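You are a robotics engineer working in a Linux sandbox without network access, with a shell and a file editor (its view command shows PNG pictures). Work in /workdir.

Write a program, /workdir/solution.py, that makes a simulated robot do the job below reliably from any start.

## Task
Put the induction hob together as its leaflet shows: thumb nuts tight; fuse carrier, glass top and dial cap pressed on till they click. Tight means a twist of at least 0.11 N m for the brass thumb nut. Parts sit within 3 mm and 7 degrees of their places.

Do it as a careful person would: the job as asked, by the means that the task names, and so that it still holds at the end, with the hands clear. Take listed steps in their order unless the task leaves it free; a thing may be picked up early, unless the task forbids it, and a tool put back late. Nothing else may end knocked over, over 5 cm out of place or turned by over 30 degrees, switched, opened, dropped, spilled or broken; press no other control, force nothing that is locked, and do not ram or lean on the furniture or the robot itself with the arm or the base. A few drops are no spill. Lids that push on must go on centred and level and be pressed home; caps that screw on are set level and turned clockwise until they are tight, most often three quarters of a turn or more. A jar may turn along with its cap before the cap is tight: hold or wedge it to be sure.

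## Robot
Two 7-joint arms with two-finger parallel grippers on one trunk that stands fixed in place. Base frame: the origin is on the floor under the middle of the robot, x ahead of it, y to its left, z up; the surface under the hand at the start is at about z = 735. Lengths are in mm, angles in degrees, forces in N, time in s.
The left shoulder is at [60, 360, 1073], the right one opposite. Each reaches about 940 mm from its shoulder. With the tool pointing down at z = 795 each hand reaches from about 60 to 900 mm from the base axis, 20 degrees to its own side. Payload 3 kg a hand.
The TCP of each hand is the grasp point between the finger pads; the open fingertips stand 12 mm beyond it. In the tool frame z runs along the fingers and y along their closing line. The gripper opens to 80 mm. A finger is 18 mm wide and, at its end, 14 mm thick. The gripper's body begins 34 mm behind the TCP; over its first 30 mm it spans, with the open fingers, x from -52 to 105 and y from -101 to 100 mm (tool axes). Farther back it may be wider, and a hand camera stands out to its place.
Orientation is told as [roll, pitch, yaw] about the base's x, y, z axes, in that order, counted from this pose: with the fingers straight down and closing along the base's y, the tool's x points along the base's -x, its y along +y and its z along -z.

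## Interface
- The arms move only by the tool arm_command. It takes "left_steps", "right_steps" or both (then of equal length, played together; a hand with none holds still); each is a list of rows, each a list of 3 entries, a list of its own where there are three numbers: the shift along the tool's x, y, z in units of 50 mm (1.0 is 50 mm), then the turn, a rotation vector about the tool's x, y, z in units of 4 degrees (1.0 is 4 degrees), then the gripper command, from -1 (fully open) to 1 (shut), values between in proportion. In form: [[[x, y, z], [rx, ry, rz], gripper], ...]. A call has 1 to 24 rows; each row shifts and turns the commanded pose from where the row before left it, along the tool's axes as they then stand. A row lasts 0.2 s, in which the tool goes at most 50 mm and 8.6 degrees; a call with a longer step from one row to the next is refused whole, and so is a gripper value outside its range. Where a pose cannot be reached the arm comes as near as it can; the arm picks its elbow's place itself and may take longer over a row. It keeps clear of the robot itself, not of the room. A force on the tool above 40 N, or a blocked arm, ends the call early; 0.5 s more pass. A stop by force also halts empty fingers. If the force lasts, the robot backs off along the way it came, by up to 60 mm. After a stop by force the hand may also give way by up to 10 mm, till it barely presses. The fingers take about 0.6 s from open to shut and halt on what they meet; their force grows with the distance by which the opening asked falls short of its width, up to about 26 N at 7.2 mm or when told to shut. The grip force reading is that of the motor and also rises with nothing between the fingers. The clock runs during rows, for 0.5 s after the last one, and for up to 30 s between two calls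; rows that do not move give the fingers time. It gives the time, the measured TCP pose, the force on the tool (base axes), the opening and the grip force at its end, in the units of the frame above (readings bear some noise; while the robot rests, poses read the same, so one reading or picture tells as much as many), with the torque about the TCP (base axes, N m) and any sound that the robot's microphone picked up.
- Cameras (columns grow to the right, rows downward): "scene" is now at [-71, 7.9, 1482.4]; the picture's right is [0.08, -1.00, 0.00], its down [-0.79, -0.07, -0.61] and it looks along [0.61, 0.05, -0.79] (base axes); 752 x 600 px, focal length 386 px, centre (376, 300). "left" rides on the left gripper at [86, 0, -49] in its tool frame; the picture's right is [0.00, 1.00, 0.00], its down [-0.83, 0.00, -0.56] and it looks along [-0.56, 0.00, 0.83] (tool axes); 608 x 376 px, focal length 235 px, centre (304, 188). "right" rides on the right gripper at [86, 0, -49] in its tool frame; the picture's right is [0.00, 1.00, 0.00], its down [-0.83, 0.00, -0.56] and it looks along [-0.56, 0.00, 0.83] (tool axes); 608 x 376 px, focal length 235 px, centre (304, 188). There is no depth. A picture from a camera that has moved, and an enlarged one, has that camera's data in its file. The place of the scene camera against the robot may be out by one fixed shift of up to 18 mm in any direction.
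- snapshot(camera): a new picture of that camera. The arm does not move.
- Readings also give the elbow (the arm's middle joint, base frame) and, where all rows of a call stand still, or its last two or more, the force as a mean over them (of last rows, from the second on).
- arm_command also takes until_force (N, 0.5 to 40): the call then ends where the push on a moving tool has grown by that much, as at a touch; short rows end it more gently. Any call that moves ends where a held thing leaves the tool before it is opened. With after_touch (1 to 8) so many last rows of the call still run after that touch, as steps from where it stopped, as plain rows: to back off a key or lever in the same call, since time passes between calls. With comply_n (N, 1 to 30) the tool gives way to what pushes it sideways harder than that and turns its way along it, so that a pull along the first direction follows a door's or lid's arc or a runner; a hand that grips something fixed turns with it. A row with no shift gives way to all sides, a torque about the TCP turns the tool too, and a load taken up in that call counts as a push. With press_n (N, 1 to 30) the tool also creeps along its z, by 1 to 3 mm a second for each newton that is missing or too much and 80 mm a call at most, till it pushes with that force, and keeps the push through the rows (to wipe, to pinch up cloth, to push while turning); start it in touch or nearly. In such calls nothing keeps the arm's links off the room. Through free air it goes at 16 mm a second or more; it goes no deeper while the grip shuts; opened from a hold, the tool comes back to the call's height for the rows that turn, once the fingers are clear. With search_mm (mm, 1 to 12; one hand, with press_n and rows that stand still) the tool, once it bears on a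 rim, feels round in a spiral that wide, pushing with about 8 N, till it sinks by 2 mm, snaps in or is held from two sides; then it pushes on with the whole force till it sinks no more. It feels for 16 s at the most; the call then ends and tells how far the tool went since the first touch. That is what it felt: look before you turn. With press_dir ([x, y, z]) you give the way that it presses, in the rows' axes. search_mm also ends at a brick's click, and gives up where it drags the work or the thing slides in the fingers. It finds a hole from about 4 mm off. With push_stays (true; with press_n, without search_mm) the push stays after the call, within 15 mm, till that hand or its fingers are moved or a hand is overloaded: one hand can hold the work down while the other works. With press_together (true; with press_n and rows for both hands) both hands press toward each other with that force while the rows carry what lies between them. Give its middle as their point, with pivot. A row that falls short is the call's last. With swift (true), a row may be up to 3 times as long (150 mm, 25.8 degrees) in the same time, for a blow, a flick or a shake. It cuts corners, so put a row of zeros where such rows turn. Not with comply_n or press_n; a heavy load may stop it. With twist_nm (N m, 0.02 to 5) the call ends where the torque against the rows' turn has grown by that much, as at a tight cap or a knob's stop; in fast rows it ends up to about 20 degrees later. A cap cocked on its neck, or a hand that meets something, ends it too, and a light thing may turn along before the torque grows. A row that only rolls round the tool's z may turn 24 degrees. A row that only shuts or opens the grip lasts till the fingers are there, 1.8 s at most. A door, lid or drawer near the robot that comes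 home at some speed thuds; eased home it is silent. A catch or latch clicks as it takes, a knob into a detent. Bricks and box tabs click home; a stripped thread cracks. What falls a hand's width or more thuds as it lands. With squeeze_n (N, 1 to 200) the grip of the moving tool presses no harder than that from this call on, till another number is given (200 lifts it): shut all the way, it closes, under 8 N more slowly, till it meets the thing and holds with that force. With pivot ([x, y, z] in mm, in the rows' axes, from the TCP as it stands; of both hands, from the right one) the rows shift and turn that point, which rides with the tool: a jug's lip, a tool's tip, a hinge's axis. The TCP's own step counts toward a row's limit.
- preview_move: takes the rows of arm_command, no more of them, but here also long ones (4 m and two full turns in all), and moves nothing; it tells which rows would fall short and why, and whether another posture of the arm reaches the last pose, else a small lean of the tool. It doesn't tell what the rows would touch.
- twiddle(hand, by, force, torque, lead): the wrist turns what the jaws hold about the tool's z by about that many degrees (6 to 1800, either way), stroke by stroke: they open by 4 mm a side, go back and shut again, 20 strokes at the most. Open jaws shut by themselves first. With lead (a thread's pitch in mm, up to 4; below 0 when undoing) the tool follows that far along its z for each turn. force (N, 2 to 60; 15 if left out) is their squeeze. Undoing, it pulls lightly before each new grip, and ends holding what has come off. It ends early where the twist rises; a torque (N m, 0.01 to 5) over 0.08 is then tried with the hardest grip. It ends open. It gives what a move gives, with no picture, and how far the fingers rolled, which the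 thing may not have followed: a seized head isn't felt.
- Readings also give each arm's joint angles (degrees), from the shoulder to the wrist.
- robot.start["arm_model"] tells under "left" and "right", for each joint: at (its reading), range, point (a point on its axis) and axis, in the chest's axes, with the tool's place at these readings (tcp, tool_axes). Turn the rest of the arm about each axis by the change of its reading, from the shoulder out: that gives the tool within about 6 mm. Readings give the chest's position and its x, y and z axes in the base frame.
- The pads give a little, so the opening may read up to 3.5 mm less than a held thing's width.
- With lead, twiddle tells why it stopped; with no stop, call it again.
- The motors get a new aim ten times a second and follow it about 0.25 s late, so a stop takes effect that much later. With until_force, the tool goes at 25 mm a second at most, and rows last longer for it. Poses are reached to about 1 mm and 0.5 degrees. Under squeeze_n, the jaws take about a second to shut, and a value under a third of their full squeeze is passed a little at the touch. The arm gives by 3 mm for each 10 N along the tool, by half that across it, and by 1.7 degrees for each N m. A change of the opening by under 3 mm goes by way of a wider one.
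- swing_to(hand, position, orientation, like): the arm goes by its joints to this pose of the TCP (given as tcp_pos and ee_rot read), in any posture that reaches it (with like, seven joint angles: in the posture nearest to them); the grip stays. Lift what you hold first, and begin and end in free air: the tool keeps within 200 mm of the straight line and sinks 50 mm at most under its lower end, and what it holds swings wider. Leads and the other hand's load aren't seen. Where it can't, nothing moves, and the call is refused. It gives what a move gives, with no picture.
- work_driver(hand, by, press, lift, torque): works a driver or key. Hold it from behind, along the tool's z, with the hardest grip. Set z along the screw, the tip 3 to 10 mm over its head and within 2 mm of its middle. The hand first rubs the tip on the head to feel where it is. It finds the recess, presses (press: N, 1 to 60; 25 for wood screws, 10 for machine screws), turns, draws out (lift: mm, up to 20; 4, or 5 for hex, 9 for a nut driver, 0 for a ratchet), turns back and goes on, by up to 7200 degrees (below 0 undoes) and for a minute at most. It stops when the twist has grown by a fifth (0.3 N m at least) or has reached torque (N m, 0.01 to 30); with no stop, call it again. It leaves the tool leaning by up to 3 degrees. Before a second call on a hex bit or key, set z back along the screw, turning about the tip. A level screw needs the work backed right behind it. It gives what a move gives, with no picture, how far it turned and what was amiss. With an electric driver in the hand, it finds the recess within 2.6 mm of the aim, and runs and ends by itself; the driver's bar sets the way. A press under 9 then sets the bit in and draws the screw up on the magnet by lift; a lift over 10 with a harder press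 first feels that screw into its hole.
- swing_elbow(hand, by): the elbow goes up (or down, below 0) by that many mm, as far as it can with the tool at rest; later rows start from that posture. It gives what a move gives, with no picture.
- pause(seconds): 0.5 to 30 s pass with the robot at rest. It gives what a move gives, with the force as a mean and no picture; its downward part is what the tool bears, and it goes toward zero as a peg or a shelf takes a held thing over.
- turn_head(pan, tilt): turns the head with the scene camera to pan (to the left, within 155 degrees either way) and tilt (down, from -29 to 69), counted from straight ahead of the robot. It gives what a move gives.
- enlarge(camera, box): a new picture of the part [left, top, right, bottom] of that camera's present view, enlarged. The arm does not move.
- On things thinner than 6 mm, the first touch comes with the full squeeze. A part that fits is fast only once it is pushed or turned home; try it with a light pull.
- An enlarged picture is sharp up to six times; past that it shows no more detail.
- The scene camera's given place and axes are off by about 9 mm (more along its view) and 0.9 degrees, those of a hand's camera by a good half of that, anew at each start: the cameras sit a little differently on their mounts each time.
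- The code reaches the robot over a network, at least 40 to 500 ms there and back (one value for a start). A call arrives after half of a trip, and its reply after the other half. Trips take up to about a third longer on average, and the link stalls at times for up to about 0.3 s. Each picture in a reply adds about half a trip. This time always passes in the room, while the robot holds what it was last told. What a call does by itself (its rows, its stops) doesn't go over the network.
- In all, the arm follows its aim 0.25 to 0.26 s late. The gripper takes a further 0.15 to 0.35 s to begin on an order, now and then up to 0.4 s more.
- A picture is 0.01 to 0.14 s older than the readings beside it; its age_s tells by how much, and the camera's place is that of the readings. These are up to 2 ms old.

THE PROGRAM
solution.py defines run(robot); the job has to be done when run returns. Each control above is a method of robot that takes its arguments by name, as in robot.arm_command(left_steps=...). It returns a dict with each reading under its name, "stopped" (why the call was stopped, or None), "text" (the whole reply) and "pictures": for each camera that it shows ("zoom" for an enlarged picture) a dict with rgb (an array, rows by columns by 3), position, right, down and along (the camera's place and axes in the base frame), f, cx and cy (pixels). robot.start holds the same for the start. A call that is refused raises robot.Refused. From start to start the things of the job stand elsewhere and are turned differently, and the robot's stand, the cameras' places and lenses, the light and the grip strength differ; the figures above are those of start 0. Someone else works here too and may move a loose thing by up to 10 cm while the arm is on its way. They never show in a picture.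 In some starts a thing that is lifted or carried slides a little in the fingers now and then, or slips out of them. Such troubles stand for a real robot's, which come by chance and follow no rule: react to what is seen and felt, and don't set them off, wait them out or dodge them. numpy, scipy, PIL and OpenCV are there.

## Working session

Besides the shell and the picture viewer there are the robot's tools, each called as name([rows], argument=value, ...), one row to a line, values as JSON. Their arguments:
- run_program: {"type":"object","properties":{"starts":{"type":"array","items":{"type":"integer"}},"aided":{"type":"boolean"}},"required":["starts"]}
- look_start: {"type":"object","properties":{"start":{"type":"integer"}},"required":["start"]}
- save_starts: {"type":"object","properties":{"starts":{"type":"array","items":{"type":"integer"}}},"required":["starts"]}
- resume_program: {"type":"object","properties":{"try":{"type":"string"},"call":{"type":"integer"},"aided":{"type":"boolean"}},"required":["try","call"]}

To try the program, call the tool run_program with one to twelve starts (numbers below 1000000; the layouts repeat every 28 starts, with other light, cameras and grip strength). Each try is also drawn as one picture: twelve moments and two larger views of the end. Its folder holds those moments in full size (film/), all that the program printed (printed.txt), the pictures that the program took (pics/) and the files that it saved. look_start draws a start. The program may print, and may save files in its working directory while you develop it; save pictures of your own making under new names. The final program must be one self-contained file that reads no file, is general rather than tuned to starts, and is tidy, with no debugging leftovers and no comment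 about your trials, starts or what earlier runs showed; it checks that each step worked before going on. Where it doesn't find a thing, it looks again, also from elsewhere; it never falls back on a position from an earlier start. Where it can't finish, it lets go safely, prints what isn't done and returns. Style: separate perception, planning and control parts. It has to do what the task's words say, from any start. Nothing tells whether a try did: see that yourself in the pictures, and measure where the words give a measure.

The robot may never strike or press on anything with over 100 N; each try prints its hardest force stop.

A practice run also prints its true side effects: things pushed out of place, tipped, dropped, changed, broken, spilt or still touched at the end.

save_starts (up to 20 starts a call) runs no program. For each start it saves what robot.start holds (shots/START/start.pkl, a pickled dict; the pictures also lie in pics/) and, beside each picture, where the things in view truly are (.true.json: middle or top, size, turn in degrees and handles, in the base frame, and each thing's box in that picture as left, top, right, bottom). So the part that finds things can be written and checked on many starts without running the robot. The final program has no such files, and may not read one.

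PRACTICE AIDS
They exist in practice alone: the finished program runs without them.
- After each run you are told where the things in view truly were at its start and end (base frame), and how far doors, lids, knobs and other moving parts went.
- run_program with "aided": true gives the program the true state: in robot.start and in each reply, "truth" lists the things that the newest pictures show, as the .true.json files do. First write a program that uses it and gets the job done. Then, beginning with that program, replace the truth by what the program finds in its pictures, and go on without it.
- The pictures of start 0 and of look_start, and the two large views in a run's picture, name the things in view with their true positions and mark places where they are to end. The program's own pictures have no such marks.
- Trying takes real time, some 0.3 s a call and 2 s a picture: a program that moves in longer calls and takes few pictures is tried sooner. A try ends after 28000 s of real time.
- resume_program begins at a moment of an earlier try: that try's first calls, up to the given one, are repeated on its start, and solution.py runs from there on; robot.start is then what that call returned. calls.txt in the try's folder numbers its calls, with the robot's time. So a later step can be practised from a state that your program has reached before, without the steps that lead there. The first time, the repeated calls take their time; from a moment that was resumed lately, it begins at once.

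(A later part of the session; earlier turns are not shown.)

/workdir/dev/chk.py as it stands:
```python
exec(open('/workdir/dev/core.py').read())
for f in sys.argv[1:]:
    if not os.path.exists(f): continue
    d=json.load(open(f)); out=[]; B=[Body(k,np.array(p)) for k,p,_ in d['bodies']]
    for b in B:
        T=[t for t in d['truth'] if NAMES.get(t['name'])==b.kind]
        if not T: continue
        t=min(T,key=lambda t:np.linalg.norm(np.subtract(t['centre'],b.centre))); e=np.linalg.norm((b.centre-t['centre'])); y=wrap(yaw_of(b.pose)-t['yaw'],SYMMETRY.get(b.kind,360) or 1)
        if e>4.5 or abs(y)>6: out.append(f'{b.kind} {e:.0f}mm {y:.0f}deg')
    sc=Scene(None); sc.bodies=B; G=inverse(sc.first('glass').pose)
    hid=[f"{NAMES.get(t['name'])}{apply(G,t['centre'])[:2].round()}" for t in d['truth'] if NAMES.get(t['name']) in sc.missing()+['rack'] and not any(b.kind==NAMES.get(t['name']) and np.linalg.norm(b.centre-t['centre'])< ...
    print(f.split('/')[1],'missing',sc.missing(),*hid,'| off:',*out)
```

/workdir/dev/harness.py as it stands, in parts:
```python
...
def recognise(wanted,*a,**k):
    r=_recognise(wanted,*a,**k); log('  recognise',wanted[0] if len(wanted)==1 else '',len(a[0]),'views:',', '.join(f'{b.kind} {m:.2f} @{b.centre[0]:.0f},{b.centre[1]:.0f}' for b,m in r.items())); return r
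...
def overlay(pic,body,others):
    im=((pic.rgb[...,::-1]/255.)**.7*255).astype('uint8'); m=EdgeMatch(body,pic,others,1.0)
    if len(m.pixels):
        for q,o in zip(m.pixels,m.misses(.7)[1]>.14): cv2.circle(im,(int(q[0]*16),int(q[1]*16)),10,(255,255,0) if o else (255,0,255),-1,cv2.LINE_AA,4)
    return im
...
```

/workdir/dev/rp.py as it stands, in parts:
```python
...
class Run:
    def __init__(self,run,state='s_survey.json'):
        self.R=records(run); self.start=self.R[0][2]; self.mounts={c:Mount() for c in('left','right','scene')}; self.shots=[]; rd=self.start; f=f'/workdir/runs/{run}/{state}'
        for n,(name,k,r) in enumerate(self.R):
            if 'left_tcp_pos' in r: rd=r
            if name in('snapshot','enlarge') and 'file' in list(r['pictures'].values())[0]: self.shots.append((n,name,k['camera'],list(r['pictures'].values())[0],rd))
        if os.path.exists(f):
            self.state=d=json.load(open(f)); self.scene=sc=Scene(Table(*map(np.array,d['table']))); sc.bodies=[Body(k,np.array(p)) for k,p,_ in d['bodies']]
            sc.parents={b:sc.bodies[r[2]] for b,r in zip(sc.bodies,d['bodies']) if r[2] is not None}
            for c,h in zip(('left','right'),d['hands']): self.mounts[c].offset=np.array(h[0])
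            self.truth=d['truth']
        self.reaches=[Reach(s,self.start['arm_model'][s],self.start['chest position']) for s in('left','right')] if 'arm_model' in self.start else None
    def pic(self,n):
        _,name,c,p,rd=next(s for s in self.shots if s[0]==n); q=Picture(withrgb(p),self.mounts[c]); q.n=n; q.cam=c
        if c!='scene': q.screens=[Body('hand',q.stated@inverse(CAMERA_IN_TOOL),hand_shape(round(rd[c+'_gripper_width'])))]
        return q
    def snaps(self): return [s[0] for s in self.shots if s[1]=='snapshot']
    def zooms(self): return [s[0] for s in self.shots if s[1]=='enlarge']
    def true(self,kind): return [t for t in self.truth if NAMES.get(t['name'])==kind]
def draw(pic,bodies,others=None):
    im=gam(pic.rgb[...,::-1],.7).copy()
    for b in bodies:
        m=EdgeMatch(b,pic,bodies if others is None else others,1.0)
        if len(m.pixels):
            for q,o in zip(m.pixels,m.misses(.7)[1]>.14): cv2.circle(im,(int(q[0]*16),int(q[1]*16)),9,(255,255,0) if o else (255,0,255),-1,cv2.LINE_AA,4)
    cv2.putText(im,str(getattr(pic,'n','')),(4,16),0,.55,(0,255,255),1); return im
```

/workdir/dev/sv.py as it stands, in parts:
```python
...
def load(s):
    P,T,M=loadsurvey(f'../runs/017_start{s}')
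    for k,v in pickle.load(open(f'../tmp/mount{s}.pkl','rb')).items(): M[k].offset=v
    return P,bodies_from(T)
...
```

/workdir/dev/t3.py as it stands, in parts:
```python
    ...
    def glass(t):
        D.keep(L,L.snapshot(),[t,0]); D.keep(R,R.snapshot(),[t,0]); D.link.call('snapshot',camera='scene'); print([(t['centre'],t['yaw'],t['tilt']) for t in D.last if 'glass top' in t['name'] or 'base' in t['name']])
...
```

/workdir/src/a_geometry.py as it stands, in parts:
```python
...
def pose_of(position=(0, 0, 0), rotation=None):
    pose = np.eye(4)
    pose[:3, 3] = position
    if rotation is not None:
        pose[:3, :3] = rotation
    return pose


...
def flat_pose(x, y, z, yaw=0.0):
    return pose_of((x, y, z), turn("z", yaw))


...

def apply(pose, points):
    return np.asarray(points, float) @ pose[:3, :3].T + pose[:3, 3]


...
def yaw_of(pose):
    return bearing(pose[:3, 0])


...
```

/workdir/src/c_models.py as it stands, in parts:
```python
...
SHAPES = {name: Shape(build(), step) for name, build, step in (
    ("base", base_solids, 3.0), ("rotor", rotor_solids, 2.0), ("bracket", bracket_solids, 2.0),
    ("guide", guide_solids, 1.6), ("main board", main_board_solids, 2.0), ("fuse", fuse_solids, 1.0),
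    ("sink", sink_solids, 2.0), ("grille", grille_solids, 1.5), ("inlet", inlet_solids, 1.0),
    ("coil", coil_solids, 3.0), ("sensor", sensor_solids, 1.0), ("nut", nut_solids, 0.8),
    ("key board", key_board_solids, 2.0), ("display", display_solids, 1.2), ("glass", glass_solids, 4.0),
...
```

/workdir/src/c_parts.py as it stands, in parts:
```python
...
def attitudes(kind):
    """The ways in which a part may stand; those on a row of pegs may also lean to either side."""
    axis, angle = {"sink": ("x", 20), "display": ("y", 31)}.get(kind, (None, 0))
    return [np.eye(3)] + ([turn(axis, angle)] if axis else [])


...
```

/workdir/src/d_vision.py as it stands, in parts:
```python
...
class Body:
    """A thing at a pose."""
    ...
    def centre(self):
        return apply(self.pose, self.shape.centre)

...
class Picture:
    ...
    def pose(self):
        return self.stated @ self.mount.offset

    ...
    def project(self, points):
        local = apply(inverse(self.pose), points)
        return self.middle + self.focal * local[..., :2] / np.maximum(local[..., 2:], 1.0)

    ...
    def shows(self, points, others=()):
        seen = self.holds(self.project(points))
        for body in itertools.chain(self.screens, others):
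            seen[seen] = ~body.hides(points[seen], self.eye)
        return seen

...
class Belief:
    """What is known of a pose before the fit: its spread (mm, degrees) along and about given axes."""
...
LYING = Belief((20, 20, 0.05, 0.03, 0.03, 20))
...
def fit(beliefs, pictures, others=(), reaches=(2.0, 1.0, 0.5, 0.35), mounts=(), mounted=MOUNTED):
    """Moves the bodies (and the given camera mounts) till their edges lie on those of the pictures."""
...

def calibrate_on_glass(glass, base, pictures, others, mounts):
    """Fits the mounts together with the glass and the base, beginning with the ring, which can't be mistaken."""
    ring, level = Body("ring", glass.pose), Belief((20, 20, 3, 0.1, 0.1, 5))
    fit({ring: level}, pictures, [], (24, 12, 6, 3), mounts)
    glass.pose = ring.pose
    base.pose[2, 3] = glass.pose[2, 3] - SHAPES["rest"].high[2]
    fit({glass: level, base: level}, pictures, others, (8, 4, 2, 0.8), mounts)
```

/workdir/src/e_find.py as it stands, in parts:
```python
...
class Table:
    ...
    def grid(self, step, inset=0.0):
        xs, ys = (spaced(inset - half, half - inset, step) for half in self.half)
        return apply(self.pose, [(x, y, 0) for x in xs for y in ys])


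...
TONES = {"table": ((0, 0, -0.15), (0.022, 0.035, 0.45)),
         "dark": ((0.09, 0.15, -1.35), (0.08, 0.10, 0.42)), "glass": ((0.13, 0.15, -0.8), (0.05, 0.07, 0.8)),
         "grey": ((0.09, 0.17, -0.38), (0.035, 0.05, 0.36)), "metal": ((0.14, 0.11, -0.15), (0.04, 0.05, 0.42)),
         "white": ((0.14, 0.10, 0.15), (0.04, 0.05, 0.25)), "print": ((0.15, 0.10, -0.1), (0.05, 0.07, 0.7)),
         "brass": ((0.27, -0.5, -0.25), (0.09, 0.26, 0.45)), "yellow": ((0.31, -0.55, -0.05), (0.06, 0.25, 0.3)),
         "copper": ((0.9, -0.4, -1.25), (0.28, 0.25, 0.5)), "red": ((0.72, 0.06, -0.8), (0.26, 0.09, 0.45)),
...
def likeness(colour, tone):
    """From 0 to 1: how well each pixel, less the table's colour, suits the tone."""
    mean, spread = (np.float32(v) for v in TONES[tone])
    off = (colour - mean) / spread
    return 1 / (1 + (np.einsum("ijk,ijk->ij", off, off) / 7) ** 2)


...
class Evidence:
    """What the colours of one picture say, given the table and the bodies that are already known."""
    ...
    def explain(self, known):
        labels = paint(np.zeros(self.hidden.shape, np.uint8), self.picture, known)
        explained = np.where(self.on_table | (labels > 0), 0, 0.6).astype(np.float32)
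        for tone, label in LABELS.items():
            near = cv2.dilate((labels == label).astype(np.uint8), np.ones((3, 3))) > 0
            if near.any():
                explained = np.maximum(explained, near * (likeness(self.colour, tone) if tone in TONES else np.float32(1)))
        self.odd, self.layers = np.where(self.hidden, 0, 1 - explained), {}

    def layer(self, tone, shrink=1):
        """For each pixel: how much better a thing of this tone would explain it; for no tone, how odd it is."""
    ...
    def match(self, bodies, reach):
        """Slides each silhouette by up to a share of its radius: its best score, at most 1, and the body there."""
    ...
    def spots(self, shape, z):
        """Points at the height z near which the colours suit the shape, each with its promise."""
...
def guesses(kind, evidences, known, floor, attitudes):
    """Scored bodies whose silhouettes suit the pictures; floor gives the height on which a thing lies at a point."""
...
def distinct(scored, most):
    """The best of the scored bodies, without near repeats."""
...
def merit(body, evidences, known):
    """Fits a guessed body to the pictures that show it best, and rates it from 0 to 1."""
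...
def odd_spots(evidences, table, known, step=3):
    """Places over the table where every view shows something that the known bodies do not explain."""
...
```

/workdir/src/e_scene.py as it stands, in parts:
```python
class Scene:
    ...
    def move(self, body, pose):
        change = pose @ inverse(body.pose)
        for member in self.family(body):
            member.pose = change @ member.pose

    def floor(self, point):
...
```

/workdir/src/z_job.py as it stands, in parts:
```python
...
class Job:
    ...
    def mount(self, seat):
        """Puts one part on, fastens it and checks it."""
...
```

```bash
cd /workdir && cut -c1-190 runs/020_start0/log.txt | awk '/STATE 02/{f=1} NR<22||f' | head -130
```

```text
[21 40s]   recognise glass 6 views: glass 0.74 @460,92
[21 40s]   recognise base 6 views: base 0.51 @690,344
[44 98s]   recognise  6 views: key board 0.70 @671,-190, main board 0.70 @635,-121, rack 0.67 @589,-43, coil 0.62 @845,198
[44 98s]   recognise  6 views: guide 0.77 @766,15, bracket 0.65 @588,443, sink 0.71 @631,4, display 0.75 @726,55, nut 0.83 @430,322, cap 0.68 @324,223, fuse 0.66 @837,-155, nut 0.71 @456,364
[47 116s]   recognise  1 views: display 0.86 @724,56
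[53 128s]   recognise  1 views: nut 0.92 @431,322, nut 0.91 @456,364
[56 130s]   recognise  1 views: cap 0.83 @322,223
[60 139s]   recognise  1 views: fuse 0.78 @837,-156
[63 141s]   recognise  1 views: rotor 0.68 @760,-249
[66 144s]   recognise  1 views: grille 0.76 @801,-58
[70 154s]   recognise  1 views: inlet 0.85 @238,104
[73 158s]   recognise  1 views: 
[76 161s]   recognise  1 views: 
[79 165s]   recognise  1 views: 
[83 173s]   recognise  1 views: 
[86 176s]   recognise  1 views: 
[90 184s]   recognise  1 views: 
[93 187s]   recognise  1 views: 
[96 189s]   recognise  1 views: 
[96 189s] STATE survey
[96 189s] missing ['sensor', 'nut'] table 735.4859689341165 734.064491879225 ['-1.8 -2.1 6.9 0.2 0.0 0.2', '2.6 -0.7 1.2 -0.5 0.5 -0.4'] cpu 34.770577886
[211 340s] STATE 02brac
[215 351s]   fit main board 0.84 d -0.7 -0.6 -0.6 0.0 -0.0 0.0
[215 351s] grasp main board right lean 0 skew 0 handle 17.5 open 30 vs truth [-0.3  0.6  0.4] yaw -0.3 tilt 0
[218 356s]   . arm_c ('until_force', 6) r z 757.6 F [-0.8, 0.4, 0.7] w 29.6 
[221 358s]   held main board 0.78/0.79 d -0.1 -0.3 -2.2 -0.4 -0.2 0.3 w 17.5
[225 363s]   held main board 0.81/0.81 d 0.0 -0.1 0.0 -0.0 0.0 -0.0 w 17.5
[225 363s]   fit base 0.79 d 0.4 -0.6 -0.4 -0.1 -0.2 0.0
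[229 366s]   held main board 0.80/0.81 d 0.0 0.0 0.1 -0.4 -0.2 0.0 w 17.5
[229 366s]   fit base 0.80 d 0.0 -0.2 0.2 -0.1 -0.0 0.0
[234 372s]   . arm_c ('until_force', 4) r z 833.3 F [0.3, 0.4, -1.9] w 17.6 
[235 373s]   . arm_c ('until_force', 6) r z 831.1 F [0.5, -1.0, -2.1] w 17.6 
[236 375s]   . arm_c ('until_force', 5) r z 829.0 F [0.1, 0.2, -0.2] w 17.6 TOUCH
[236 375s] lower -> 0.2 of 7.3
[240 378s]   fit base 0.77 d -0.3 0.3 -0.2 0.1 -0.0 -0.1
[240 378s]   fit main board 0.85/0.85/0.70 d 0.2 0.3 0.4 0.7 -0.0 0.0
[240 378s] error -> main board 0.5 mm 0.7 deg vs truth [0.4 0.9 0.7] yaw -0.2 tilt 0
[240 378s] STATE 03main
[244 383s]   fit fuse 0.98 d 1.0 -0.0 -0.8 -0.1 -0.0 0.4
[244 383s] grasp fuse right lean -10 skew 0 handle 30 open 42 vs truth [0.5 0.2 0.2] yaw 0.1 tilt 0
[247 387s]   . arm_c ('until_force', 6) r z 756.4 F [-1.0, 0.0, 0.4] w 42.0 
[251 390s]   held fuse 0.96 d 0.2 -1.3 -1.0 -2.0 -0.2 -0.3 w 29.2
[256 398s]   held fuse 0.91 d 0.0 0.3 0.3 0.5 -0.0 -0.1 w 29.2
[256 398s]   fit base 0.85 d 0.4 -0.3 -0.3 0.1 0.2 0.1
[256 398s]   fit main board 0.86 d -0.3 0.1 -0.2 -0.6 -0.2 0.3
[261 401s]   held fuse 0.91 d -0.0 -0.1 -0.0 0.5 0.0 0.2 w 29.2
[261 401s]   fit base 0.82 d 0.1 -0.2 0.5 -0.1 0.1 -0.3
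[261 401s]   fit main board 0.93 d -0.1 -0.1 -0.5 -0.1 -0.3 -0.3
[266 408s]   . arm_c ('until_force', 4) r z 834.9 F [1.1, 1.3, 0.2] w 29.2 TOUCH
[266 408s] lower -> 5.8 of 7
[269 409s]   held fuse 0.94 d -0.0 0.0 -0.2 0.2 0.0 0.1 w 29.2
[269 409s]   fit base 0.85 d 0.2 0.2 -0.6 0.1 0.0 0.1
[269 409s]   fit main board 0.94 d 0.1 -0.0 0.1 -0.1 0.0 0.2
[274 415s]   . arm_c ('until_force', 4) r z 835.0 F [-0.6, 0.2, 0.0] w 29.2 TOUCH
[274 415s] lower -> 5.9 of 7
[277 416s]   held fuse 0.95 d -0.0 -0.0 0.0 0.0 0.0 0.1 w 29.2
[277 416s]   fit base 0.86 d -0.0 -0.0 0.1 0.1 -0.0 -0.0
[277 416s]   fit main board 0.93 d -0.1 0.0 -0.0 -0.2 -0.0 -0.0
[282 422s]   . arm_c ('until_force', 4) r z 835.2 F [-0.9, 0.2, 0.1] w 29.2 TOUCH
[282 422s] lower -> 6.0 of 7
[285 423s]   held fuse 0.95 d 0.0 -0.0 -0.0 0.0 0.0 0.0 w 29.2
[285 423s]   fit base 0.88 d -0.1 0.5 0.3 -0.0 0.0 -0.1
[285 423s]   fit main board 0.91 d -0.6 -0.0 -0.1 0.0 -0.0 0.0
[290 431s]   . arm_c ('until_force', 4) r z 834.9 F [0.2, -1.0, -1.1] w 29.2 TOUCH
[290 431s] lower -> 5.6 of 7
[293 432s]   held fuse 0.94 d 0.0 -0.0 -0.0 0.0 -0.0 0.0 w 29.2
[293 432s]   fit base 0.85 d -0.9 0.7 0.2 -0.0 0.0 -0.0
[293 432s]   fit main board 0.92 d 0.2 -0.5 0.1 0.0 -0.1 -0.3
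[298 439s]   . arm_c ('until_force', 4) r z 834.7 F [0.8, 0.3, -0.8] w 29.2 TOUCH
[298 439s] lower -> 5.1 of 7
[301 440s]   held fuse 0.96 d -0.0 0.0 -0.1 0.0 0.0 0.0 w 29.2
[301 440s]   fit base 0.86 d 1.0 -0.7 -0.4 0.0 -0.1 0.1
[301 440s]   fit main board 0.85 d -0.4 0.6 0.0 -0.1 -0.3 0.6
[306 447s]   . arm_c ('until_force', 4) r z 834.9 F [-0.2, -0.4, 1.2] w 29.2 TOUCH
[306 447s] lower -> 5.5 of 7
[309 448s]   held fuse 0.95 d -0.1 -0.0 0.1 0.0 0.0 0.1 w 29.2
[309 448s]   fit base 0.87 d 0.1 0.1 0.0 0.0 0.0 -0.1
[309 448s]   fit main board 0.93 d 1.5 0.7 -0.2 -0.2 -0.4 -0.5
[314 457s]   . arm_c ('until_force', 4) r z 836.2 F [-0.2, 2.0, 0.4] w 29.2 TOUCH
[314 457s] lower -> 5.9 of 7
[317 458s]   held fuse 0.92 d 0.1 0.1 0.0 -0.1 -0.1 -0.2 w 29.2
[317 458s]   fit base 0.85 d -0.5 0.6 0.1 0.0 -0.1 0.2
[317 458s]   fit main board 0.63 d -0.1 -0.2 0.5 -0.6 -0.2 -0.3
[320 462s]   . arm_c ('until_force', 4) r z 838.2 F [0.9, -0.2, -0.3] w 29.2 
[321 463s]   . arm_c ('until_force', 6) r z 837.5 F [0.0, 0.2, 0.1] w 29.2 
[322 465s]   . arm_c ('until_force', 5) r z 837.4 F [0.2, 0.2, 1.2] w 29.2 TOUCH
[322 465s] lower -> 2.3 of 7
[323 467s]   . arm_c ('until_force', 14) r z 837.4 F [0.1, -0.3, 1.3] w 29.2 TOUCH
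[328 471s]   fit base 0.71 d -1.0 0.4 0.8 0.2 0.1 -0.7
[328 471s]   FIT-FAIL main board 0.27 d 0.4 -0.2 -0.0 -0.1 0.0 1.0
[328 471s]   fit fuse 0.42/0.32/0.58 d 0.7 0.1 2.2 17.2 -5.5 -0.8
[328 471s] error -> fuse 2.0 mm 0.0 deg vs truth [-4.2 -2.6  7.5] yaw 44.8 tilt 34
[328 471s] press fuse 25
[328 471s] TROUBLE the fuse can't be pressed @ <module>:74 run:2558 persist:2394 mount:2433 press:2236
[329 474s] TROUBLE the fuse can't be gripped @ persist:2394 mount:2425 seat:2177 fetch:2081 put_aside:2090 take:2112
[329 474s] TROUBLE the fuse can't be gripped @ persist:2394 mount:2425 seat:2177 fetch:2081 put_aside:2090 take:2112
[329 474s] step(*arguments)
  File "solution.py", line 2425, in mount
    hand = handler.seat(body, seat)
  File "solution.py", line 2177, in seat
    hand, goal = self.fetch(body, holds_of(self.crew.reaches, body.kind, seat.lean), seat.poses(parent.pose))
                 ~~~~~~~~~~^^^^^^^^^^^^^^^^^^^^^^^^^^^^^^^^^^^^^^^^^^^^^^^^^^^^^^^^^^^^^^^^^^^^^^^^^^^^^^^^^^
  File "solution.py", line 2081, in fetch
    self.put_aside(body, holds_of(crew.reaches, body.kind), onward(holds, goals, relief))
    ~~~~~~~~~~~~~~^^^^^^^^^^^^^^^^^^^^^^^^^^^^^^^^^^^^^^^^^^^^^^^^^^^^^^^^^^^^^^^^^^^^^^^
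  File "solution.py", line 2090, in put_aside
    carry = plan() if self.holder(body) else self.take(body, plan)
                                             ~~~~~~~~~^^^^^^^^^^^^
  File "solution.py", line 2112, in take
    raise Trouble(f"the {body.kind} can't be gripped")
<run_path>.Trouble: the fuse can't be gripped

[329 474s] cpu 58.163245438999994
```

```bash
cd /workdir && for s in 5 7; do echo == $s; grep -E "missing|TROUBLE|lower ->|error ->|grasp|FIT-FAIL|heard|find_again|press|set_down|reach|swing" runs/020_start$s/log.txt | cut -c1-170 | head -48; done
```

```text
== 5
[96 210s] missing ['sensor', 'nut', 'nut', 'cap'] table 735.9630649108468 734.5867586665979 ['-4.4 1.3 4.8 -0.1 -0.1 0.4', '-2.1 -5.6 -2.3 0.2 0.2 0.0'] cpu 33.001821153
[99 216s] grasp base left lean 0 skew 0 handle 2.6 open 15 vs truth [-0.   0.5  2.2] yaw -0.3 tilt 0
[105 226s] set_down base 510.7 58.0 794.5 -0.0 0.0 -135.0
[121 259s] grasp guide right lean 47 skew 0 handle 72 open 80 vs truth [ 0.5 -0.6  1.5] yaw 0.3 tilt 0
[128 268s] set_down guide 649.0 -299.8 736.0 0.0 0.0 120.0
[145 296s] grasp guide right lean 0 skew 0 handle 4 open 16 vs truth [ 0.7 -0.5  1.5] yaw -0.1 tilt 0
[167 324s] lower -> 7.0 of 9.5
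[176 334s] lower -> 7.0 of 9.5
[181 337s] error -> guide 1.0 mm 0.3 deg vs truth [ 0.4 -0.4  1.6] yaw -0.1 tilt 0
[185 351s] grasp rotor left lean 0 skew 0 handle 30 open 42 vs truth [1.9 1.  0.8] yaw 0.4 tilt 0
[209 385s] lower -> -0.2 of 13.5
[214 389s] error -> rotor 0.5 mm 0.7 deg vs truth [0.4 1.7 1. ] yaw 0.7 tilt 0
[218 398s] grasp bracket left lean 0 skew 0 handle 34 open 46 vs truth [ 0.3 -0.2  0.4] yaw 0.1 tilt 0
[241 430s] lower -> -0.3 of 8
[246 434s] error -> bracket 0.3 mm 0.1 deg vs truth [0.7 0.5 1. ] yaw -0.1 tilt 0
[250 446s] grasp main board right lean 0 skew 0 handle 17.5 open 30 vs truth [-0.2 -0.3  1.3] yaw 0.3 tilt 0
[271 473s] lower -> 0.1 of 7.3
[275 477s] error -> main board 0.9 mm 0.0 deg vs truth [-0.5  0.1  1.7] yaw -0.1 tilt 0
[279 482s] grasp fuse right lean 0 skew 0 handle 30 open 42 vs truth [-0.1  0.7  1. ] yaw 0.1 tilt 0
[301 510s] lower -> 7.5 of 7
[309 518s] lower -> 8.6 of 7
[317 527s] lower -> 7.1 of 7
[325 535s] lower -> 7.1 of 7
[333 544s] lower -> 6.4 of 7
[340 552s] lower -> 8.2 of 7
[343 553s]   FIT-FAIL main board 0.41 d 0.6 1.2 -0.4 0.0 -0.1 -0.1
[348 560s] lower -> 7.7 of 7
[351 562s]   FIT-FAIL main board 0.38 d 0.6 0.2 -0.5 0.0 -0.1 0.7
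[355 568s] lower -> 6.7 of 7
[358 570s]   FIT-FAIL main board 0.15 d -1.8 -1.4 0.1 0.0 0.1 0.3
[363 577s] lower -> 6.9 of 7
[366 578s]   FIT-FAIL base 0.22 d 0.6 0.2 1.0 0.1 -0.0 2.0
[366 578s] TROUBLE the base is not where it was @ persist:2394 mount:2425 seat:2189 line_up:2197 see_parent:2204
[367 581s] find_again base [506.  65. 822.]
[411 657s] TROUBLE the base is not to be found @ _run_code:88 <module>:74 run:2558 persist:2392 find_again:2008
[411 657s] find_again base [506.  65. 822.]
[449 724s]   . swing l z 1105.9 F [0.7, -0.7, -0.2] w 79.8 
[454 730s] TROUBLE the base is not to be found @ _run_code:88 <module>:74 run:2558 persist:2392 find_again:2008
    self.finder.find_again(lost.body, lost.near)
  File "solution.py", line 2008, in find_again
== 7
[91 219s] missing ['nut'] table 737.8569413717508 735.1522425471638 ['-0.0 -4.2 -14.5 0.5 -0.5 0.1', '3.2 -0.8 9.8 -0.0 -0.1 -0.4'] cpu 37.829680167
[93 225s] grasp base left lean 0 skew 0 handle 2.6 open 15 vs truth [-1.2 -0.1  2.9] yaw -0.5 tilt 0
[99 236s] set_down base 456.2 105.0 796.4 0.2 -0.5 -151.8
[113 263s] grasp guide right lean -10 skew 0 handle 4 open 16 vs truth [ 0.  -0.3  2.6] yaw 0.5 tilt 0
[136 290s] lower -> 0.4 of 9.5
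[141 294s] error -> guide 0.5 mm 0.3 deg vs truth [-0.9 -0.5  1.9] yaw 0.4 tilt 0
[145 307s] grasp rotor left lean 0 skew 0 handle 30 open 42 vs truth [-0.3  1.1  2.4] yaw -0.1 tilt 0
[155 322s] TROUBLE swing_to was refused: it found no way there; nothing moved @ seat:2178 bring:2152 travel:1842 swing:1853 _logged:2477 call:1720
[155 322s]   refused swing_to was refused: it found no way there; nothing moved
[158 326s] TROUBLE swing_to was refused: it found no way there; nothing moved @ seat:2178 bring:2152 travel:1842 swing:1853 _logged:2477 call:1720
[158 326s]   refused swing_to was refused: it found no way there; nothing moved
[161 337s]   . swing l z 1108.0 F [-0.1, 0.6, 0.0] w 28.1 
[177 356s] lower -> 0.3 of 13.5
[182 360s] error -> rotor 0.5 mm 0.5 deg vs truth [ 0.4 -1.1  1.1] yaw 0.1 tilt 0
[186 368s] grasp bracket left lean 0 skew 0 handle 34 open 46 vs truth [-1.9 -0.9  2. ] yaw -0.2 tilt 0
[210 397s] lower -> 0.0 of 8
[215 401s] error -> bracket 0.3 mm 0.2 deg vs truth [-1.8 -0.3  1.5] yaw 0.4 tilt 0
[219 412s] grasp main board right lean 0 skew 0 handle 17.5 open 30 vs truth [-0.3  0.2  1.7] yaw 0.1 tilt 0
[240 438s] lower -> 0.0 of 7.3
[244 441s] error -> main board 0.5 mm 0.6 deg vs truth [-0.4 -0.2  1.7] yaw -0.2 tilt 0
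[248 455s] grasp fuse left lean 10 skew 0 handle 12 open 24 vs truth [-0.9  0.9  3.2] yaw -0.4 tilt 0
[255 462s] set_down fuse 712.5 477.7 737.9 0.0 0.0 -150.0
[256 468s]   . arm_c l z 880.5 F [-0.6, 2.6, -0.1] w 0.4 stopped in row 19 (left hand): the held thing left the tool; the commanded pose is now the measured one heard: th
[256 468s] TROUBLE the fuse is not where it was @ set_down:2165 bring:2152 travel:1835 play:1780 check_load:1788
[257 470s] find_again fuse [717. 450. 866.]
[320 576s] TROUBLE the fuse is not to be found @ _run_code:88 <module>:74 run:2558 persist:2392 find_again:2008
[321 578s] find_again fuse [717. 450. 866.]
[381 672s] TROUBLE the fuse is not to be found @ _run_code:88 <module>:74 run:2558 persist:2392 find_again:2008
    self.finder.find_again(lost.body, lost.near)
  File "solution.py", line 2008, in find_again
```

```bash
cd /workdir && python3 -c "
import cv2,numpy as np
ims=[cv2.imread('runs/020_start0/'+f) for f in ('f0261_main.jpg','f0309_main.jpg','f0328_fuse.jpg')]
cv2.imwrite('tmp/v.png',np.vstack(ims))"
```

```text
(no output)
```

View /workdir/tmp/v.png

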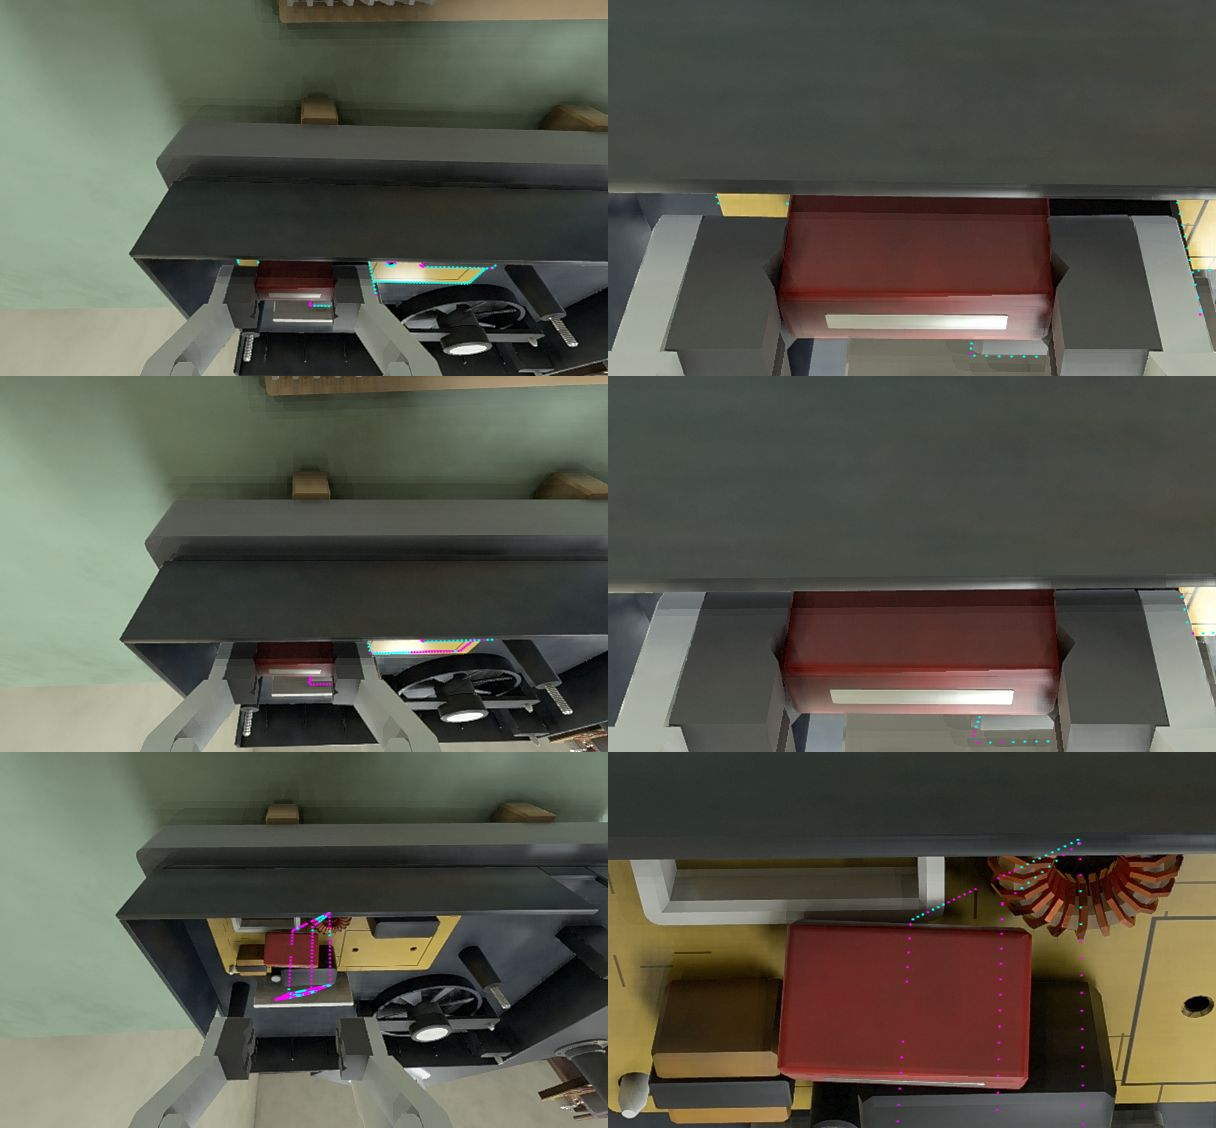

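```bash
cd /workdir && cat > /tmp/t.py <<'E'
import json,glob
for S in range(28):
    T={}
    for f in glob.glob(f'/workdir/shots/{S}/pics/*.true.json'):
        d=json.load(open(f)); d=d if isinstance(d,list) else d['things']
        for t in d: T[t['name']]=t
    g=T.get('hob glass top'); print(S,g and (g['centre'][2],g['tilt']),[(n[-8:],t['tilt']) for n,t in T.items() if t.get('tilt',0)>1 and 'leaf' not in n],end='; ')
print(T['hob base'])
E
python3 /tmp/t.py; grep -E "^\[(15[0-9]|16[01]) " runs/020_start7/log.txt | cut -c1-250; grep -E "^\[(16[0-9]|17[0-9]|181) " runs/020_start5/log.txt | cut -c1-150; python3 - <<'E'
import json
for l in open('/workdir/runs/020_start7/replies.jsonl'):
    n,k,r=json.loads(l)
    if 152<=r['n']<=161 and 'left_tcp_pos' in r: print(r['n'],n,len(k.get('left_steps',[])),r['left_tcp_pos'],r['left_ee_rot'],r['left_joint angles'])
    if r['n']==256: print(r['text'][-500:])
E
```

```text
0 (778.0, 0) []; 1 None []; 2 (778.0, 0) []; 3 (778.0, 0) [('eat sink', 3)]; 4 (778.0, 0) []; 5 (778.0, 0) []; 6 (778.0, 0) []; 7 None []; 8 (778.0, 0) []; 9 (778.0, 0) []; 10 (778.0, 0) []; 11 None []; 12 None [('eat sink', 20)]; 13 None []; 14 (778.0, 0) []; 15 None []; 16 None [('y module', 31)]; 17 (778.0, 0) []; 18 (778.0, 0) []; 19 None []; 20 None []; 21 None []; 22 (778.0, 0) []; 23 (778.0, 0) []; 24 (778.0, 0) []; 25 (778.0, 0) []; 26 (778.0, 0) []; 27 None []; {'name': 'hob base', 'centre': [733.0, 310.0, 761.0], 'size': [292.0, 216.0, 52.0], 'yaw': -133.0, 'tilt': 0, 'foot_top_z': [735.0, 787.0], 'box': [213, 130, 404, 285]}
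[152 315s]   held rotor 0.65/0.66/0.67/0.65/0.65/0.67/0.65/0.30/0.66 d -0.1 -0.1 -1.0 0.6 0.3 -0.0 w 28.2
[155 322s] TROUBLE swing_to was refused: it found no way there; nothing moved @ seat:2178 bring:2152 travel:1842 swing:1853 _logged:2477 call:1720
[155 322s]   refused swing_to was refused: it found no way there; nothing moved
[158 326s] TROUBLE swing_to was refused: it found no way there; nothing moved @ seat:2178 bring:2152 travel:1842 swing:1853 _logged:2477 call:1720
[158 326s]   refused swing_to was refused: it found no way there; nothing moved
[161 337s]   . swing l z 1108.0 F [-0.1, 0.6, 0.0] w 28.1 
[162 316s]   held guide 0.95 d 0.2 0.0 0.1 0.1 -0.1 0.0 w 3.3
[162 316s]   fit base 0.83 d -0.2 0.1 -0.0 -0.1 0.0 0.0
[167 324s]   . arm_c ('until_force', 4) r z 827.8 F [-0.4, 0.2, 0.0] w 3.3 TOUCH
[167 324s] lower -> 7.0 of 9.5
[170 325s]   held guide 0.95 d 0.2 0.0 0.1 0.1 -0.1 -0.0 w 3.3
[170 325s]   fit base 0.82 d 0.2 -0.1 0.1 -0.0 -0.0 -0.0
[175 332s]   . arm_c ('until_force', 4) r z 829.0 F [0.7, -1.0, 0.5] w 3.3 
[176 334s]   . arm_c ('until_force', 6) r z 827.9 F [-1.9, -1.0, 0.4] w 3.3 TOUCH
[176 334s] lower -> 7.0 of 9.5
[181 337s]   fit base 0.82 d -0.5 0.1 -0.2 0.0 0.0 -0.0
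[181 337s]   fit guide 0.92/0.84/0.75 d 0.4 -0.7 0.5 -0.3 0.0 0.1
[181 337s] error -> guide 1.0 mm 0.3 deg vs truth [ 0.4 -0.4  1.6] yaw -0.1 tilt 0
[181 337s] STATE 00guid
153 arm_command 16 [402.8, 115.4, 881.5] [-0.1, -0.4, -151.8] [-57.1, 27.6, 86.5, 149.1, -46.4, 39.3, -83.6]
154 arm_command 5 [403.5, 115.9, 1108.8] [-0.1, -0.7, -151.6] [-80.0, 43.4, 126.5, 135.1, -33.8, 77.0, -87.4]
156 arm_command 7 [401.9, 116.1, 873.6] [0.0, -0.7, -151.6] [-54.9, 26.6, 83.7, 149.3, -46.0, 37.4, -83.9]
157 arm_command 5 [400.1, 114.9, 1107.8] [-0.1, -0.7, -151.6] [-80.8, 43.0, 127.3, 135.6, -33.2, 76.5, -87.5]
159 arm_command 9 [402.1, 114.5, 874.0] [0.3, -0.9, -91.7] [-47.7, 6.1, 80.8, 152.8, -12.3, 26.1, -47.6]
160 arm_command 5 [402.5, 115.4, 1107.9] [0.1, -0.8, -91.6] [-88.0, 38.0, 131.8, 136.6, -28.3, 72.4, -32.2]
161 swing_to 0 [401.6, 115.7, 1108.0] [-0.2, -0.6, -91.5] [37.2, -24.0, -1.6, 137.9, -0.1, 65.9, -55.8]
: [0.05, -0.01, -0.01]
right_gripper_width: 80.2
right_grasp_force: 0.1
right_joint angles: [-14.1, 4.2, 2.3, 74.3, -0.1, 101.9, -44.7]
right_elbow: [163.0, -380.7, 1382.6]
left joints allow a turn about the tool's z of: [250.0, -130.0]
chest position: [0.2, 0.6, 1073.1]
chest axes: [[1.0, 0.0006, -0.0002], [-0.0006, 1.0, -0.0004], [0.0002, 0.0004, 1.0]]
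head pan, tilt: [3.3, 52.6]
heard: thud
stopped in row 19 (left hand): the held thing left the tool; the commanded pose is now the measured one
```

```bash
cd /workdir && head -24 runs/020_start5/log.txt | cut -c1-230; python3 dev/chk.py runs/020_start*/s_survey.json; cat > /tmp/t.py <<'E'
exec(open('/workdir/dev/rp.py').read())
R=Run('020_start5'); ims=[]
for z in R.zooms()[2:]:
    if z<=96:
        p=R.pic(z); ims.append(cv2.resize(draw(p,[b for b in R.scene.bodies if b.kind in('rack',)]),(304,188),interpolation=cv2.INTER_AREA))
cv2.imwrite('/workdir/tmp/v.png',grid(ims,4))
E
python3 /tmp/t.py
```

```text
[19 32s]   recognise glass 6 views: glass 0.72 @511,59
[19 32s]   recognise base 6 views: base 0.57 @742,315
[43 92s]   recognise  6 views: rack 0.70 @633,-60, key board 0.68 @746,-199, coil 0.64 @888,155, main board 0.63 @651,-155
[43 92s]   recognise  6 views: guide 0.82 @917,-190, sink 0.83 @744,-340, display 0.75 @748,-83, cap 0.77 @271,69, nut 0.78 @490,252, fuse 0.67 @797,-246, rotor 0.51 @774,34, grille 0.50 @861,-114, inlet 0.45 @332,117, bracket 0.3
[46 113s]   recognise  1 views: display 0.67 @746,-84
[52 127s]   recognise  1 views: inlet 0.59 @331,117
[55 132s]   recognise  1 views: nut 0.93 @489,252
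[60 143s]   recognise  1 views: fuse 0.83 @798,-245
[64 149s]   recognise  1 views: rotor 0.66 @774,34
[67 154s]   recognise  1 views: grille 0.71 @861,-113
[72 167s]   recognise  1 views: inlet 0.82 @331,117
[75 172s]   recognise  1 views: bracket 0.70 @651,429
[81 185s]   recognise  1 views: 
[86 198s]   recognise  1 views: 
[90 205s]   recognise  1 views: 
[93 207s]   recognise  1 views: 
[96 210s]   recognise  1 views: 
[96 210s] STATE survey
[96 210s] missing ['sensor', 'nut', 'nut', 'cap'] table 735.9630649108468 734.5867586665979 ['-4.4 1.3 4.8 -0.1 -0.1 0.4', '-2.1 -5.6 -2.3 0.2 0.2 0.0'] cpu 33.001821153
[99 216s]   fit base 0.83 d -0.1 -0.1 0.6 -0.0 0.0 -0.1
[99 216s] grasp base left lean 0 skew 0 handle 2.6 open 15 vs truth [-0.   0.5  2.2] yaw -0.3 tilt 0
[102 223s]   . arm_c ('until_force', 6) l z 755.1 F [-0.2, -0.3, -1.7] w 14.8 
[105 226s]   held base 0.76/0.76 d 1.2 1.4 -0.2 -0.4 0.6 -4.3 w 2.5
[105 226s] set_down base 510.7 58.0 794.5 -0.0 0.0 -135.0
020_start0 missing ['sensor', 'nut'] nut[-127.  -85.] | off: sink 5mm 2deg
020_start5 missing ['sensor', 'nut', 'nut', 'cap'] sensor[ 52. 170.] nut[155. -32.] nut[-134.  -99.] | off:
020_start7 missing ['nut'] nut[-100. -131.] | off: glass 8mm -15deg
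```

View /workdir/tmp/v.png

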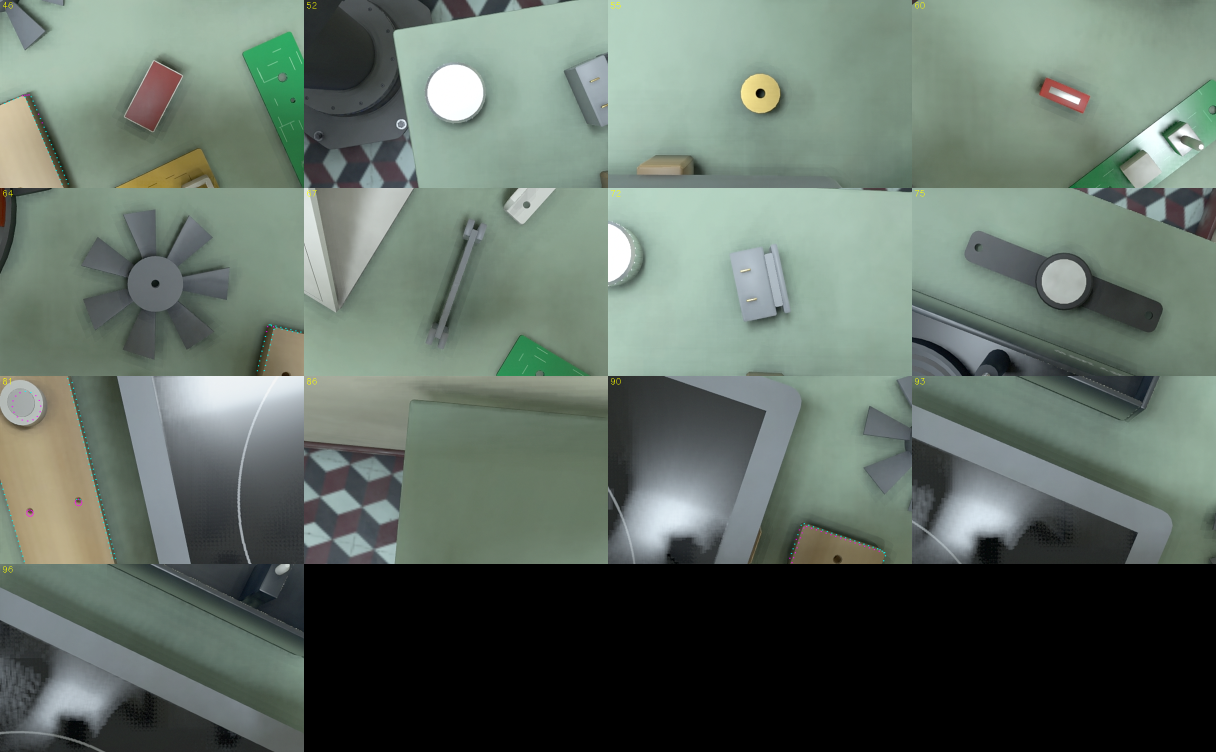

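```bash
cd /workdir && python3 - <<'E'
p='dev/rp.py'; s=open(p).read()
s=s.replace("            if 'left_tcp_pos' in r: rd=r\n","            n=r.get('n',n)\n            if 'left_tcp_pos' in r: rd=r\n")
open(p,'w').write(s)
p='src/d_vision.py'; s=open(p).read()
a=s.index('def calibrate_on_glass')
s=s[:a]+'''def calibrate_on_glass(glass, base, pictures, others, mounts):
    """Fits the mounts together with the glass and the base, beginning with the ring, which can't be mistaken.

    Their heights stay as stated unless the pictures clearly say otherwise.
    """
    ring, stated = Body("ring", glass.pose), [glass.pose[2, 3], base.pose[2, 3]]
    fit({ring: Belief((20, 20, 0.02, 0.01, 0.01, 0.01))}, pictures, [], (24, 12, 6, 3), mounts)
    glass.pose = ring.pose
    fit(dict.fromkeys((glass, base), Belief((20, 20, 3, 0.1, 0.1, 5))), pictures, others, (8, 4, 2, 0.8), mounts)
    if abs(glass.pose[2, 3] - stated[0]) < 3:
        for body, z in zip((glass, base), stated):
            body.pose = flat_pose(*body.pose[:2, 3], z, yaw_of(body.pose))
        fit(dict.fromkeys((glass, base), Belief((5, 5, 0.005, 0.01, 0.01, 2))), pictures, others, (2, 1, 0.8), mounts)
'''
open(p,'w').write(s)
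p='src/e_scene.py'; s=open(p).read()
s=s.replace("            member.pose = change @ member.pose\n","            member.pose = squared(change @ member.pose)\n")
open(p,'w').write(s)
p='src/a_geometry.py'; s=open(p).read()
s=s.replace('''def apply(''','''def squared(pose):
    """The pose without the rounding errors that its axes have gathered."""
    left, _, right = np.linalg.svd(pose[:3, :3])
    return pose_of(pose[:3, 3], left @ right)


def apply(''')
open(p,'w').write(s)
E
cat > /tmp/t.py <<'E'
exec(open('/workdir/dev/rp.py').read())
R=Run('020_start5'); sc=R.scene; ims=[]
for n,kind in((52,'cap'),(81,'sensor')):
    p=R.pic(n); known=[b for b in sc.bodies if b.kind not in('inlet',)]; e=Evidence(p,sc.table); e.explain(known)
    print(p.mount.table,e.spots(SHAPES[kind],742)[:3])
    g=guesses(kind,[e],known,sc.floor,attitudes(kind)); print([(round(s,2),b.centre) for s,b in g][:4])
    for b in distinct(g,3): print(merit(b,[e],known),b.centre,p.shows(b.cloud).mean())
    ims+=[p.rgb[...,::-1],cv2.cvtColor(np.uint8(127+127*e.layer(SHAPES[kind].tones[-1])),8)]
cv2.imwrite('/workdir/tmp/v.png',cv2.resize(grid(ims,4),None,fx=.5,fy=.5,interpolation=cv2.INTER_AREA))
P=[R.pic(n) for n in R.snaps() if 4<n<=19]; ev=[Evidence(p,sc.table) for p in P]
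print([s.round() for s in odd_spots(ev,sc.table,[b for b in sc.bodies])])
print({b.kind:(round(m,2),b.centre.round()) for b,m in recognise(['sensor'],ev,sc.bodies,sc.floor,least=.05).items()})
E
OMP_NUM_THREADS=1 python3 /tmp/t.py
```

```text
[-0.21 -0.11  5.09] [(np.float32(0.46613088), array([332.56, 120.78, 742.  ])), (np.float32(0.34343737), array([269.48,  70.31, 742.  ]))]
[(0.55, array([268.37,  69.47, 744.06])), (0.28, array([332.64, 119.08, 744.06]))]
0.3178760231733449 [269.15  69.66 744.06] 1.0
0.24604565175170834 [330.4  121.14 744.06] 0.5364077669902912
[-0.18 -0.16  4.41] [(np.float32(0.23734847), array([ 598.91, -114.11,  742.  ]))]
[]
[array([588., -22., 741.]), array([836., 655., 741.]), array([268.,  74., 741.]), array([674.,  64., 741.]), array([667., 122., 741.]), array([626., 166., 741.]), array([941.,  98., 741.])]
{'sensor': (np.float64(0.27), array([267.,  70., 744.]))}
```

View /workdir/tmp/v.png

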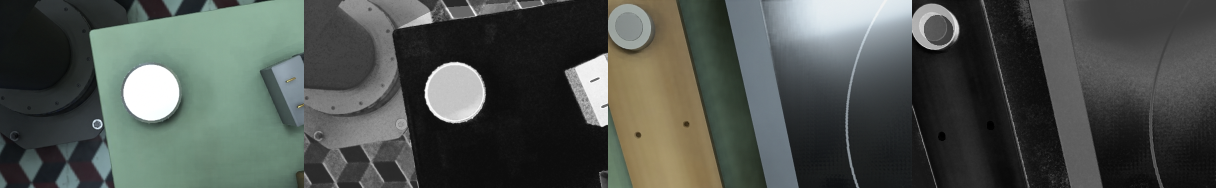

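```bash
cd /workdir && python3 - <<'E'
p='src/e_find.py'; s=open(p).read()
s=s.replace("near * (likeness(self.colour, tone) if tone in TONES else np.float32(1)))","near * likeness(self.colour, tone if tone in TONES else \"dark\"))")
open(p,'w').write(s)
E
cat > /tmp/t.py <<'E'
exec(open('/workdir/dev/rp.py').read())
ims=[]
for run,n,kind in(('020_start5',52,'cap'),('020_start5',81,'sensor'),('020_start0',56,'cap'),('020_start5',72,'cap')):
    R=Run(run); sc=R.scene
    p=R.pic(n); known=[b for b in sc.bodies if b.kind not in(kind,)]; e=Evidence(p,sc.table); e.explain(known)
    g=guesses(kind,[e],known,sc.floor,attitudes(kind)); 
    for b in distinct(g,1): print(merit(b,[e],known),b.centre); ims.append(overlay(p,[b],400,rad=26))
cv2.imwrite('/workdir/tmp/v.png',grid(ims,len(ims)))
R=Run('020_start5'); sc=R.scene;P=[R.pic(n) for n in R.snaps() if 4<n<=19]; ev=[Evidence(p,sc.table) for p in P]
print([s.round() for s in odd_spots(ev,sc.table,[b for b in sc.bodies])])
E
OMP_NUM_THREADS=1 python3 /tmp/t.py
```

```text
0.3178760231733449 [269.15  69.66 744.06]
0.573723868561426 [593.96 -98.44 747.4 ]
0.8282966113799797 [322.47 222.77 743.59]
0.33915808650846196 [269.95  70.35 744.06]
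[array([588., -22., 741.]), array([836., 655., 741.]), array([268.,  74., 741.]), array([674.,  64., 741.]), array([667., 122., 741.]), array([626., 166., 741.]), array([941.,  98., 741.])]
```

View /workdir/tmp/v.png

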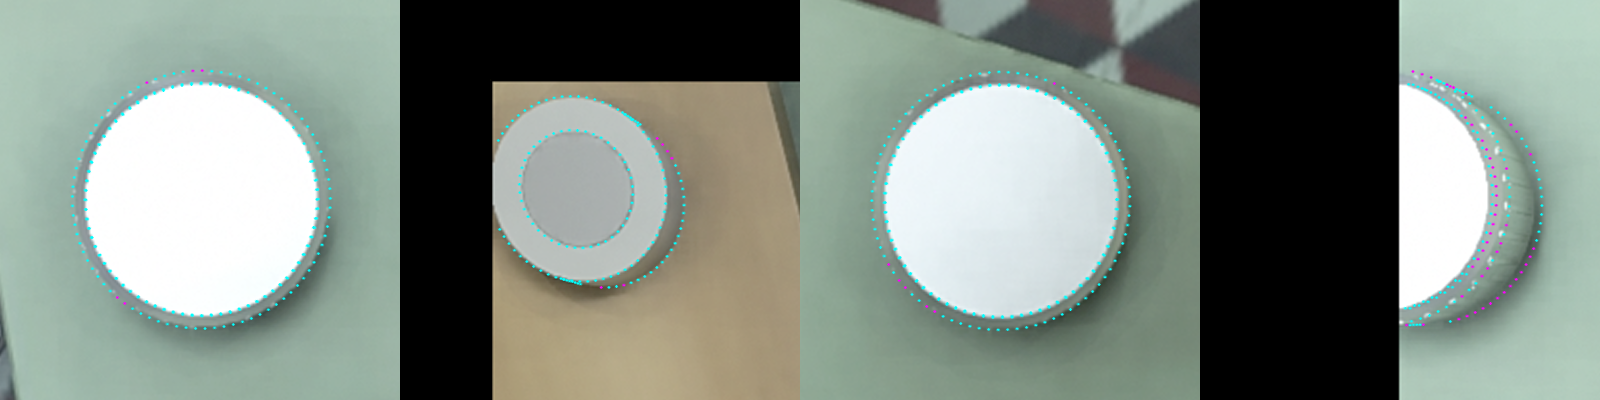

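```bash
cd /workdir && cat > /tmp/t.py <<'E'
exec(open('/workdir/dev/rp.py').read())
R=Run('020_start5'); sc=R.scene; kind='cap'
p=R.pic(52); known=[b for b in sc.bodies if b.kind not in(kind,)]; e=Evidence(p,sc.table); e.explain(known)
g=guesses(kind,[e],known,sc.floor,attitudes(kind)); b=distinct(g,1)[0]
print(g[0][0],e.match([b],0)[0][0],fit({b:LYING},[p],known,(3,1.7,1)),e.match([b],0)[0][0])
u=p.project(b.centre).astype(int); print(e.colour[u[1],u[0]],p.rgb[u[1],u[0]],e.layer('metal')[u[1],u[0]],e.odd[u[1],u[0]],p.mount.table)
E
OMP_NUM_THREADS=1 python3 /tmp/t.py
```

```text
0.5498485565185547 0.5469992274801845 {Body(kind='cap', pose=array([[  1.  ,  -0.02,  -0.  , 269.15],
       [  0.02,   1.  ,  -0.  ,  69.65],
       [  0.  ,   0.  ,   1.  , 735.96],
       [  0.  ,   0.  ,   0.  ,   1.  ]]), shape=<__main__.Shape object at 0x7f0f8def9c50>): Support(seen=np.float64(0.9999997883755429), borne=np.float64(0.4237288053980586))} 0.5599667224605297
[0.21 0.12 0.48] [254 254 255] 0.5475912 0.995577 [-0.21 -0.11  5.09]
```

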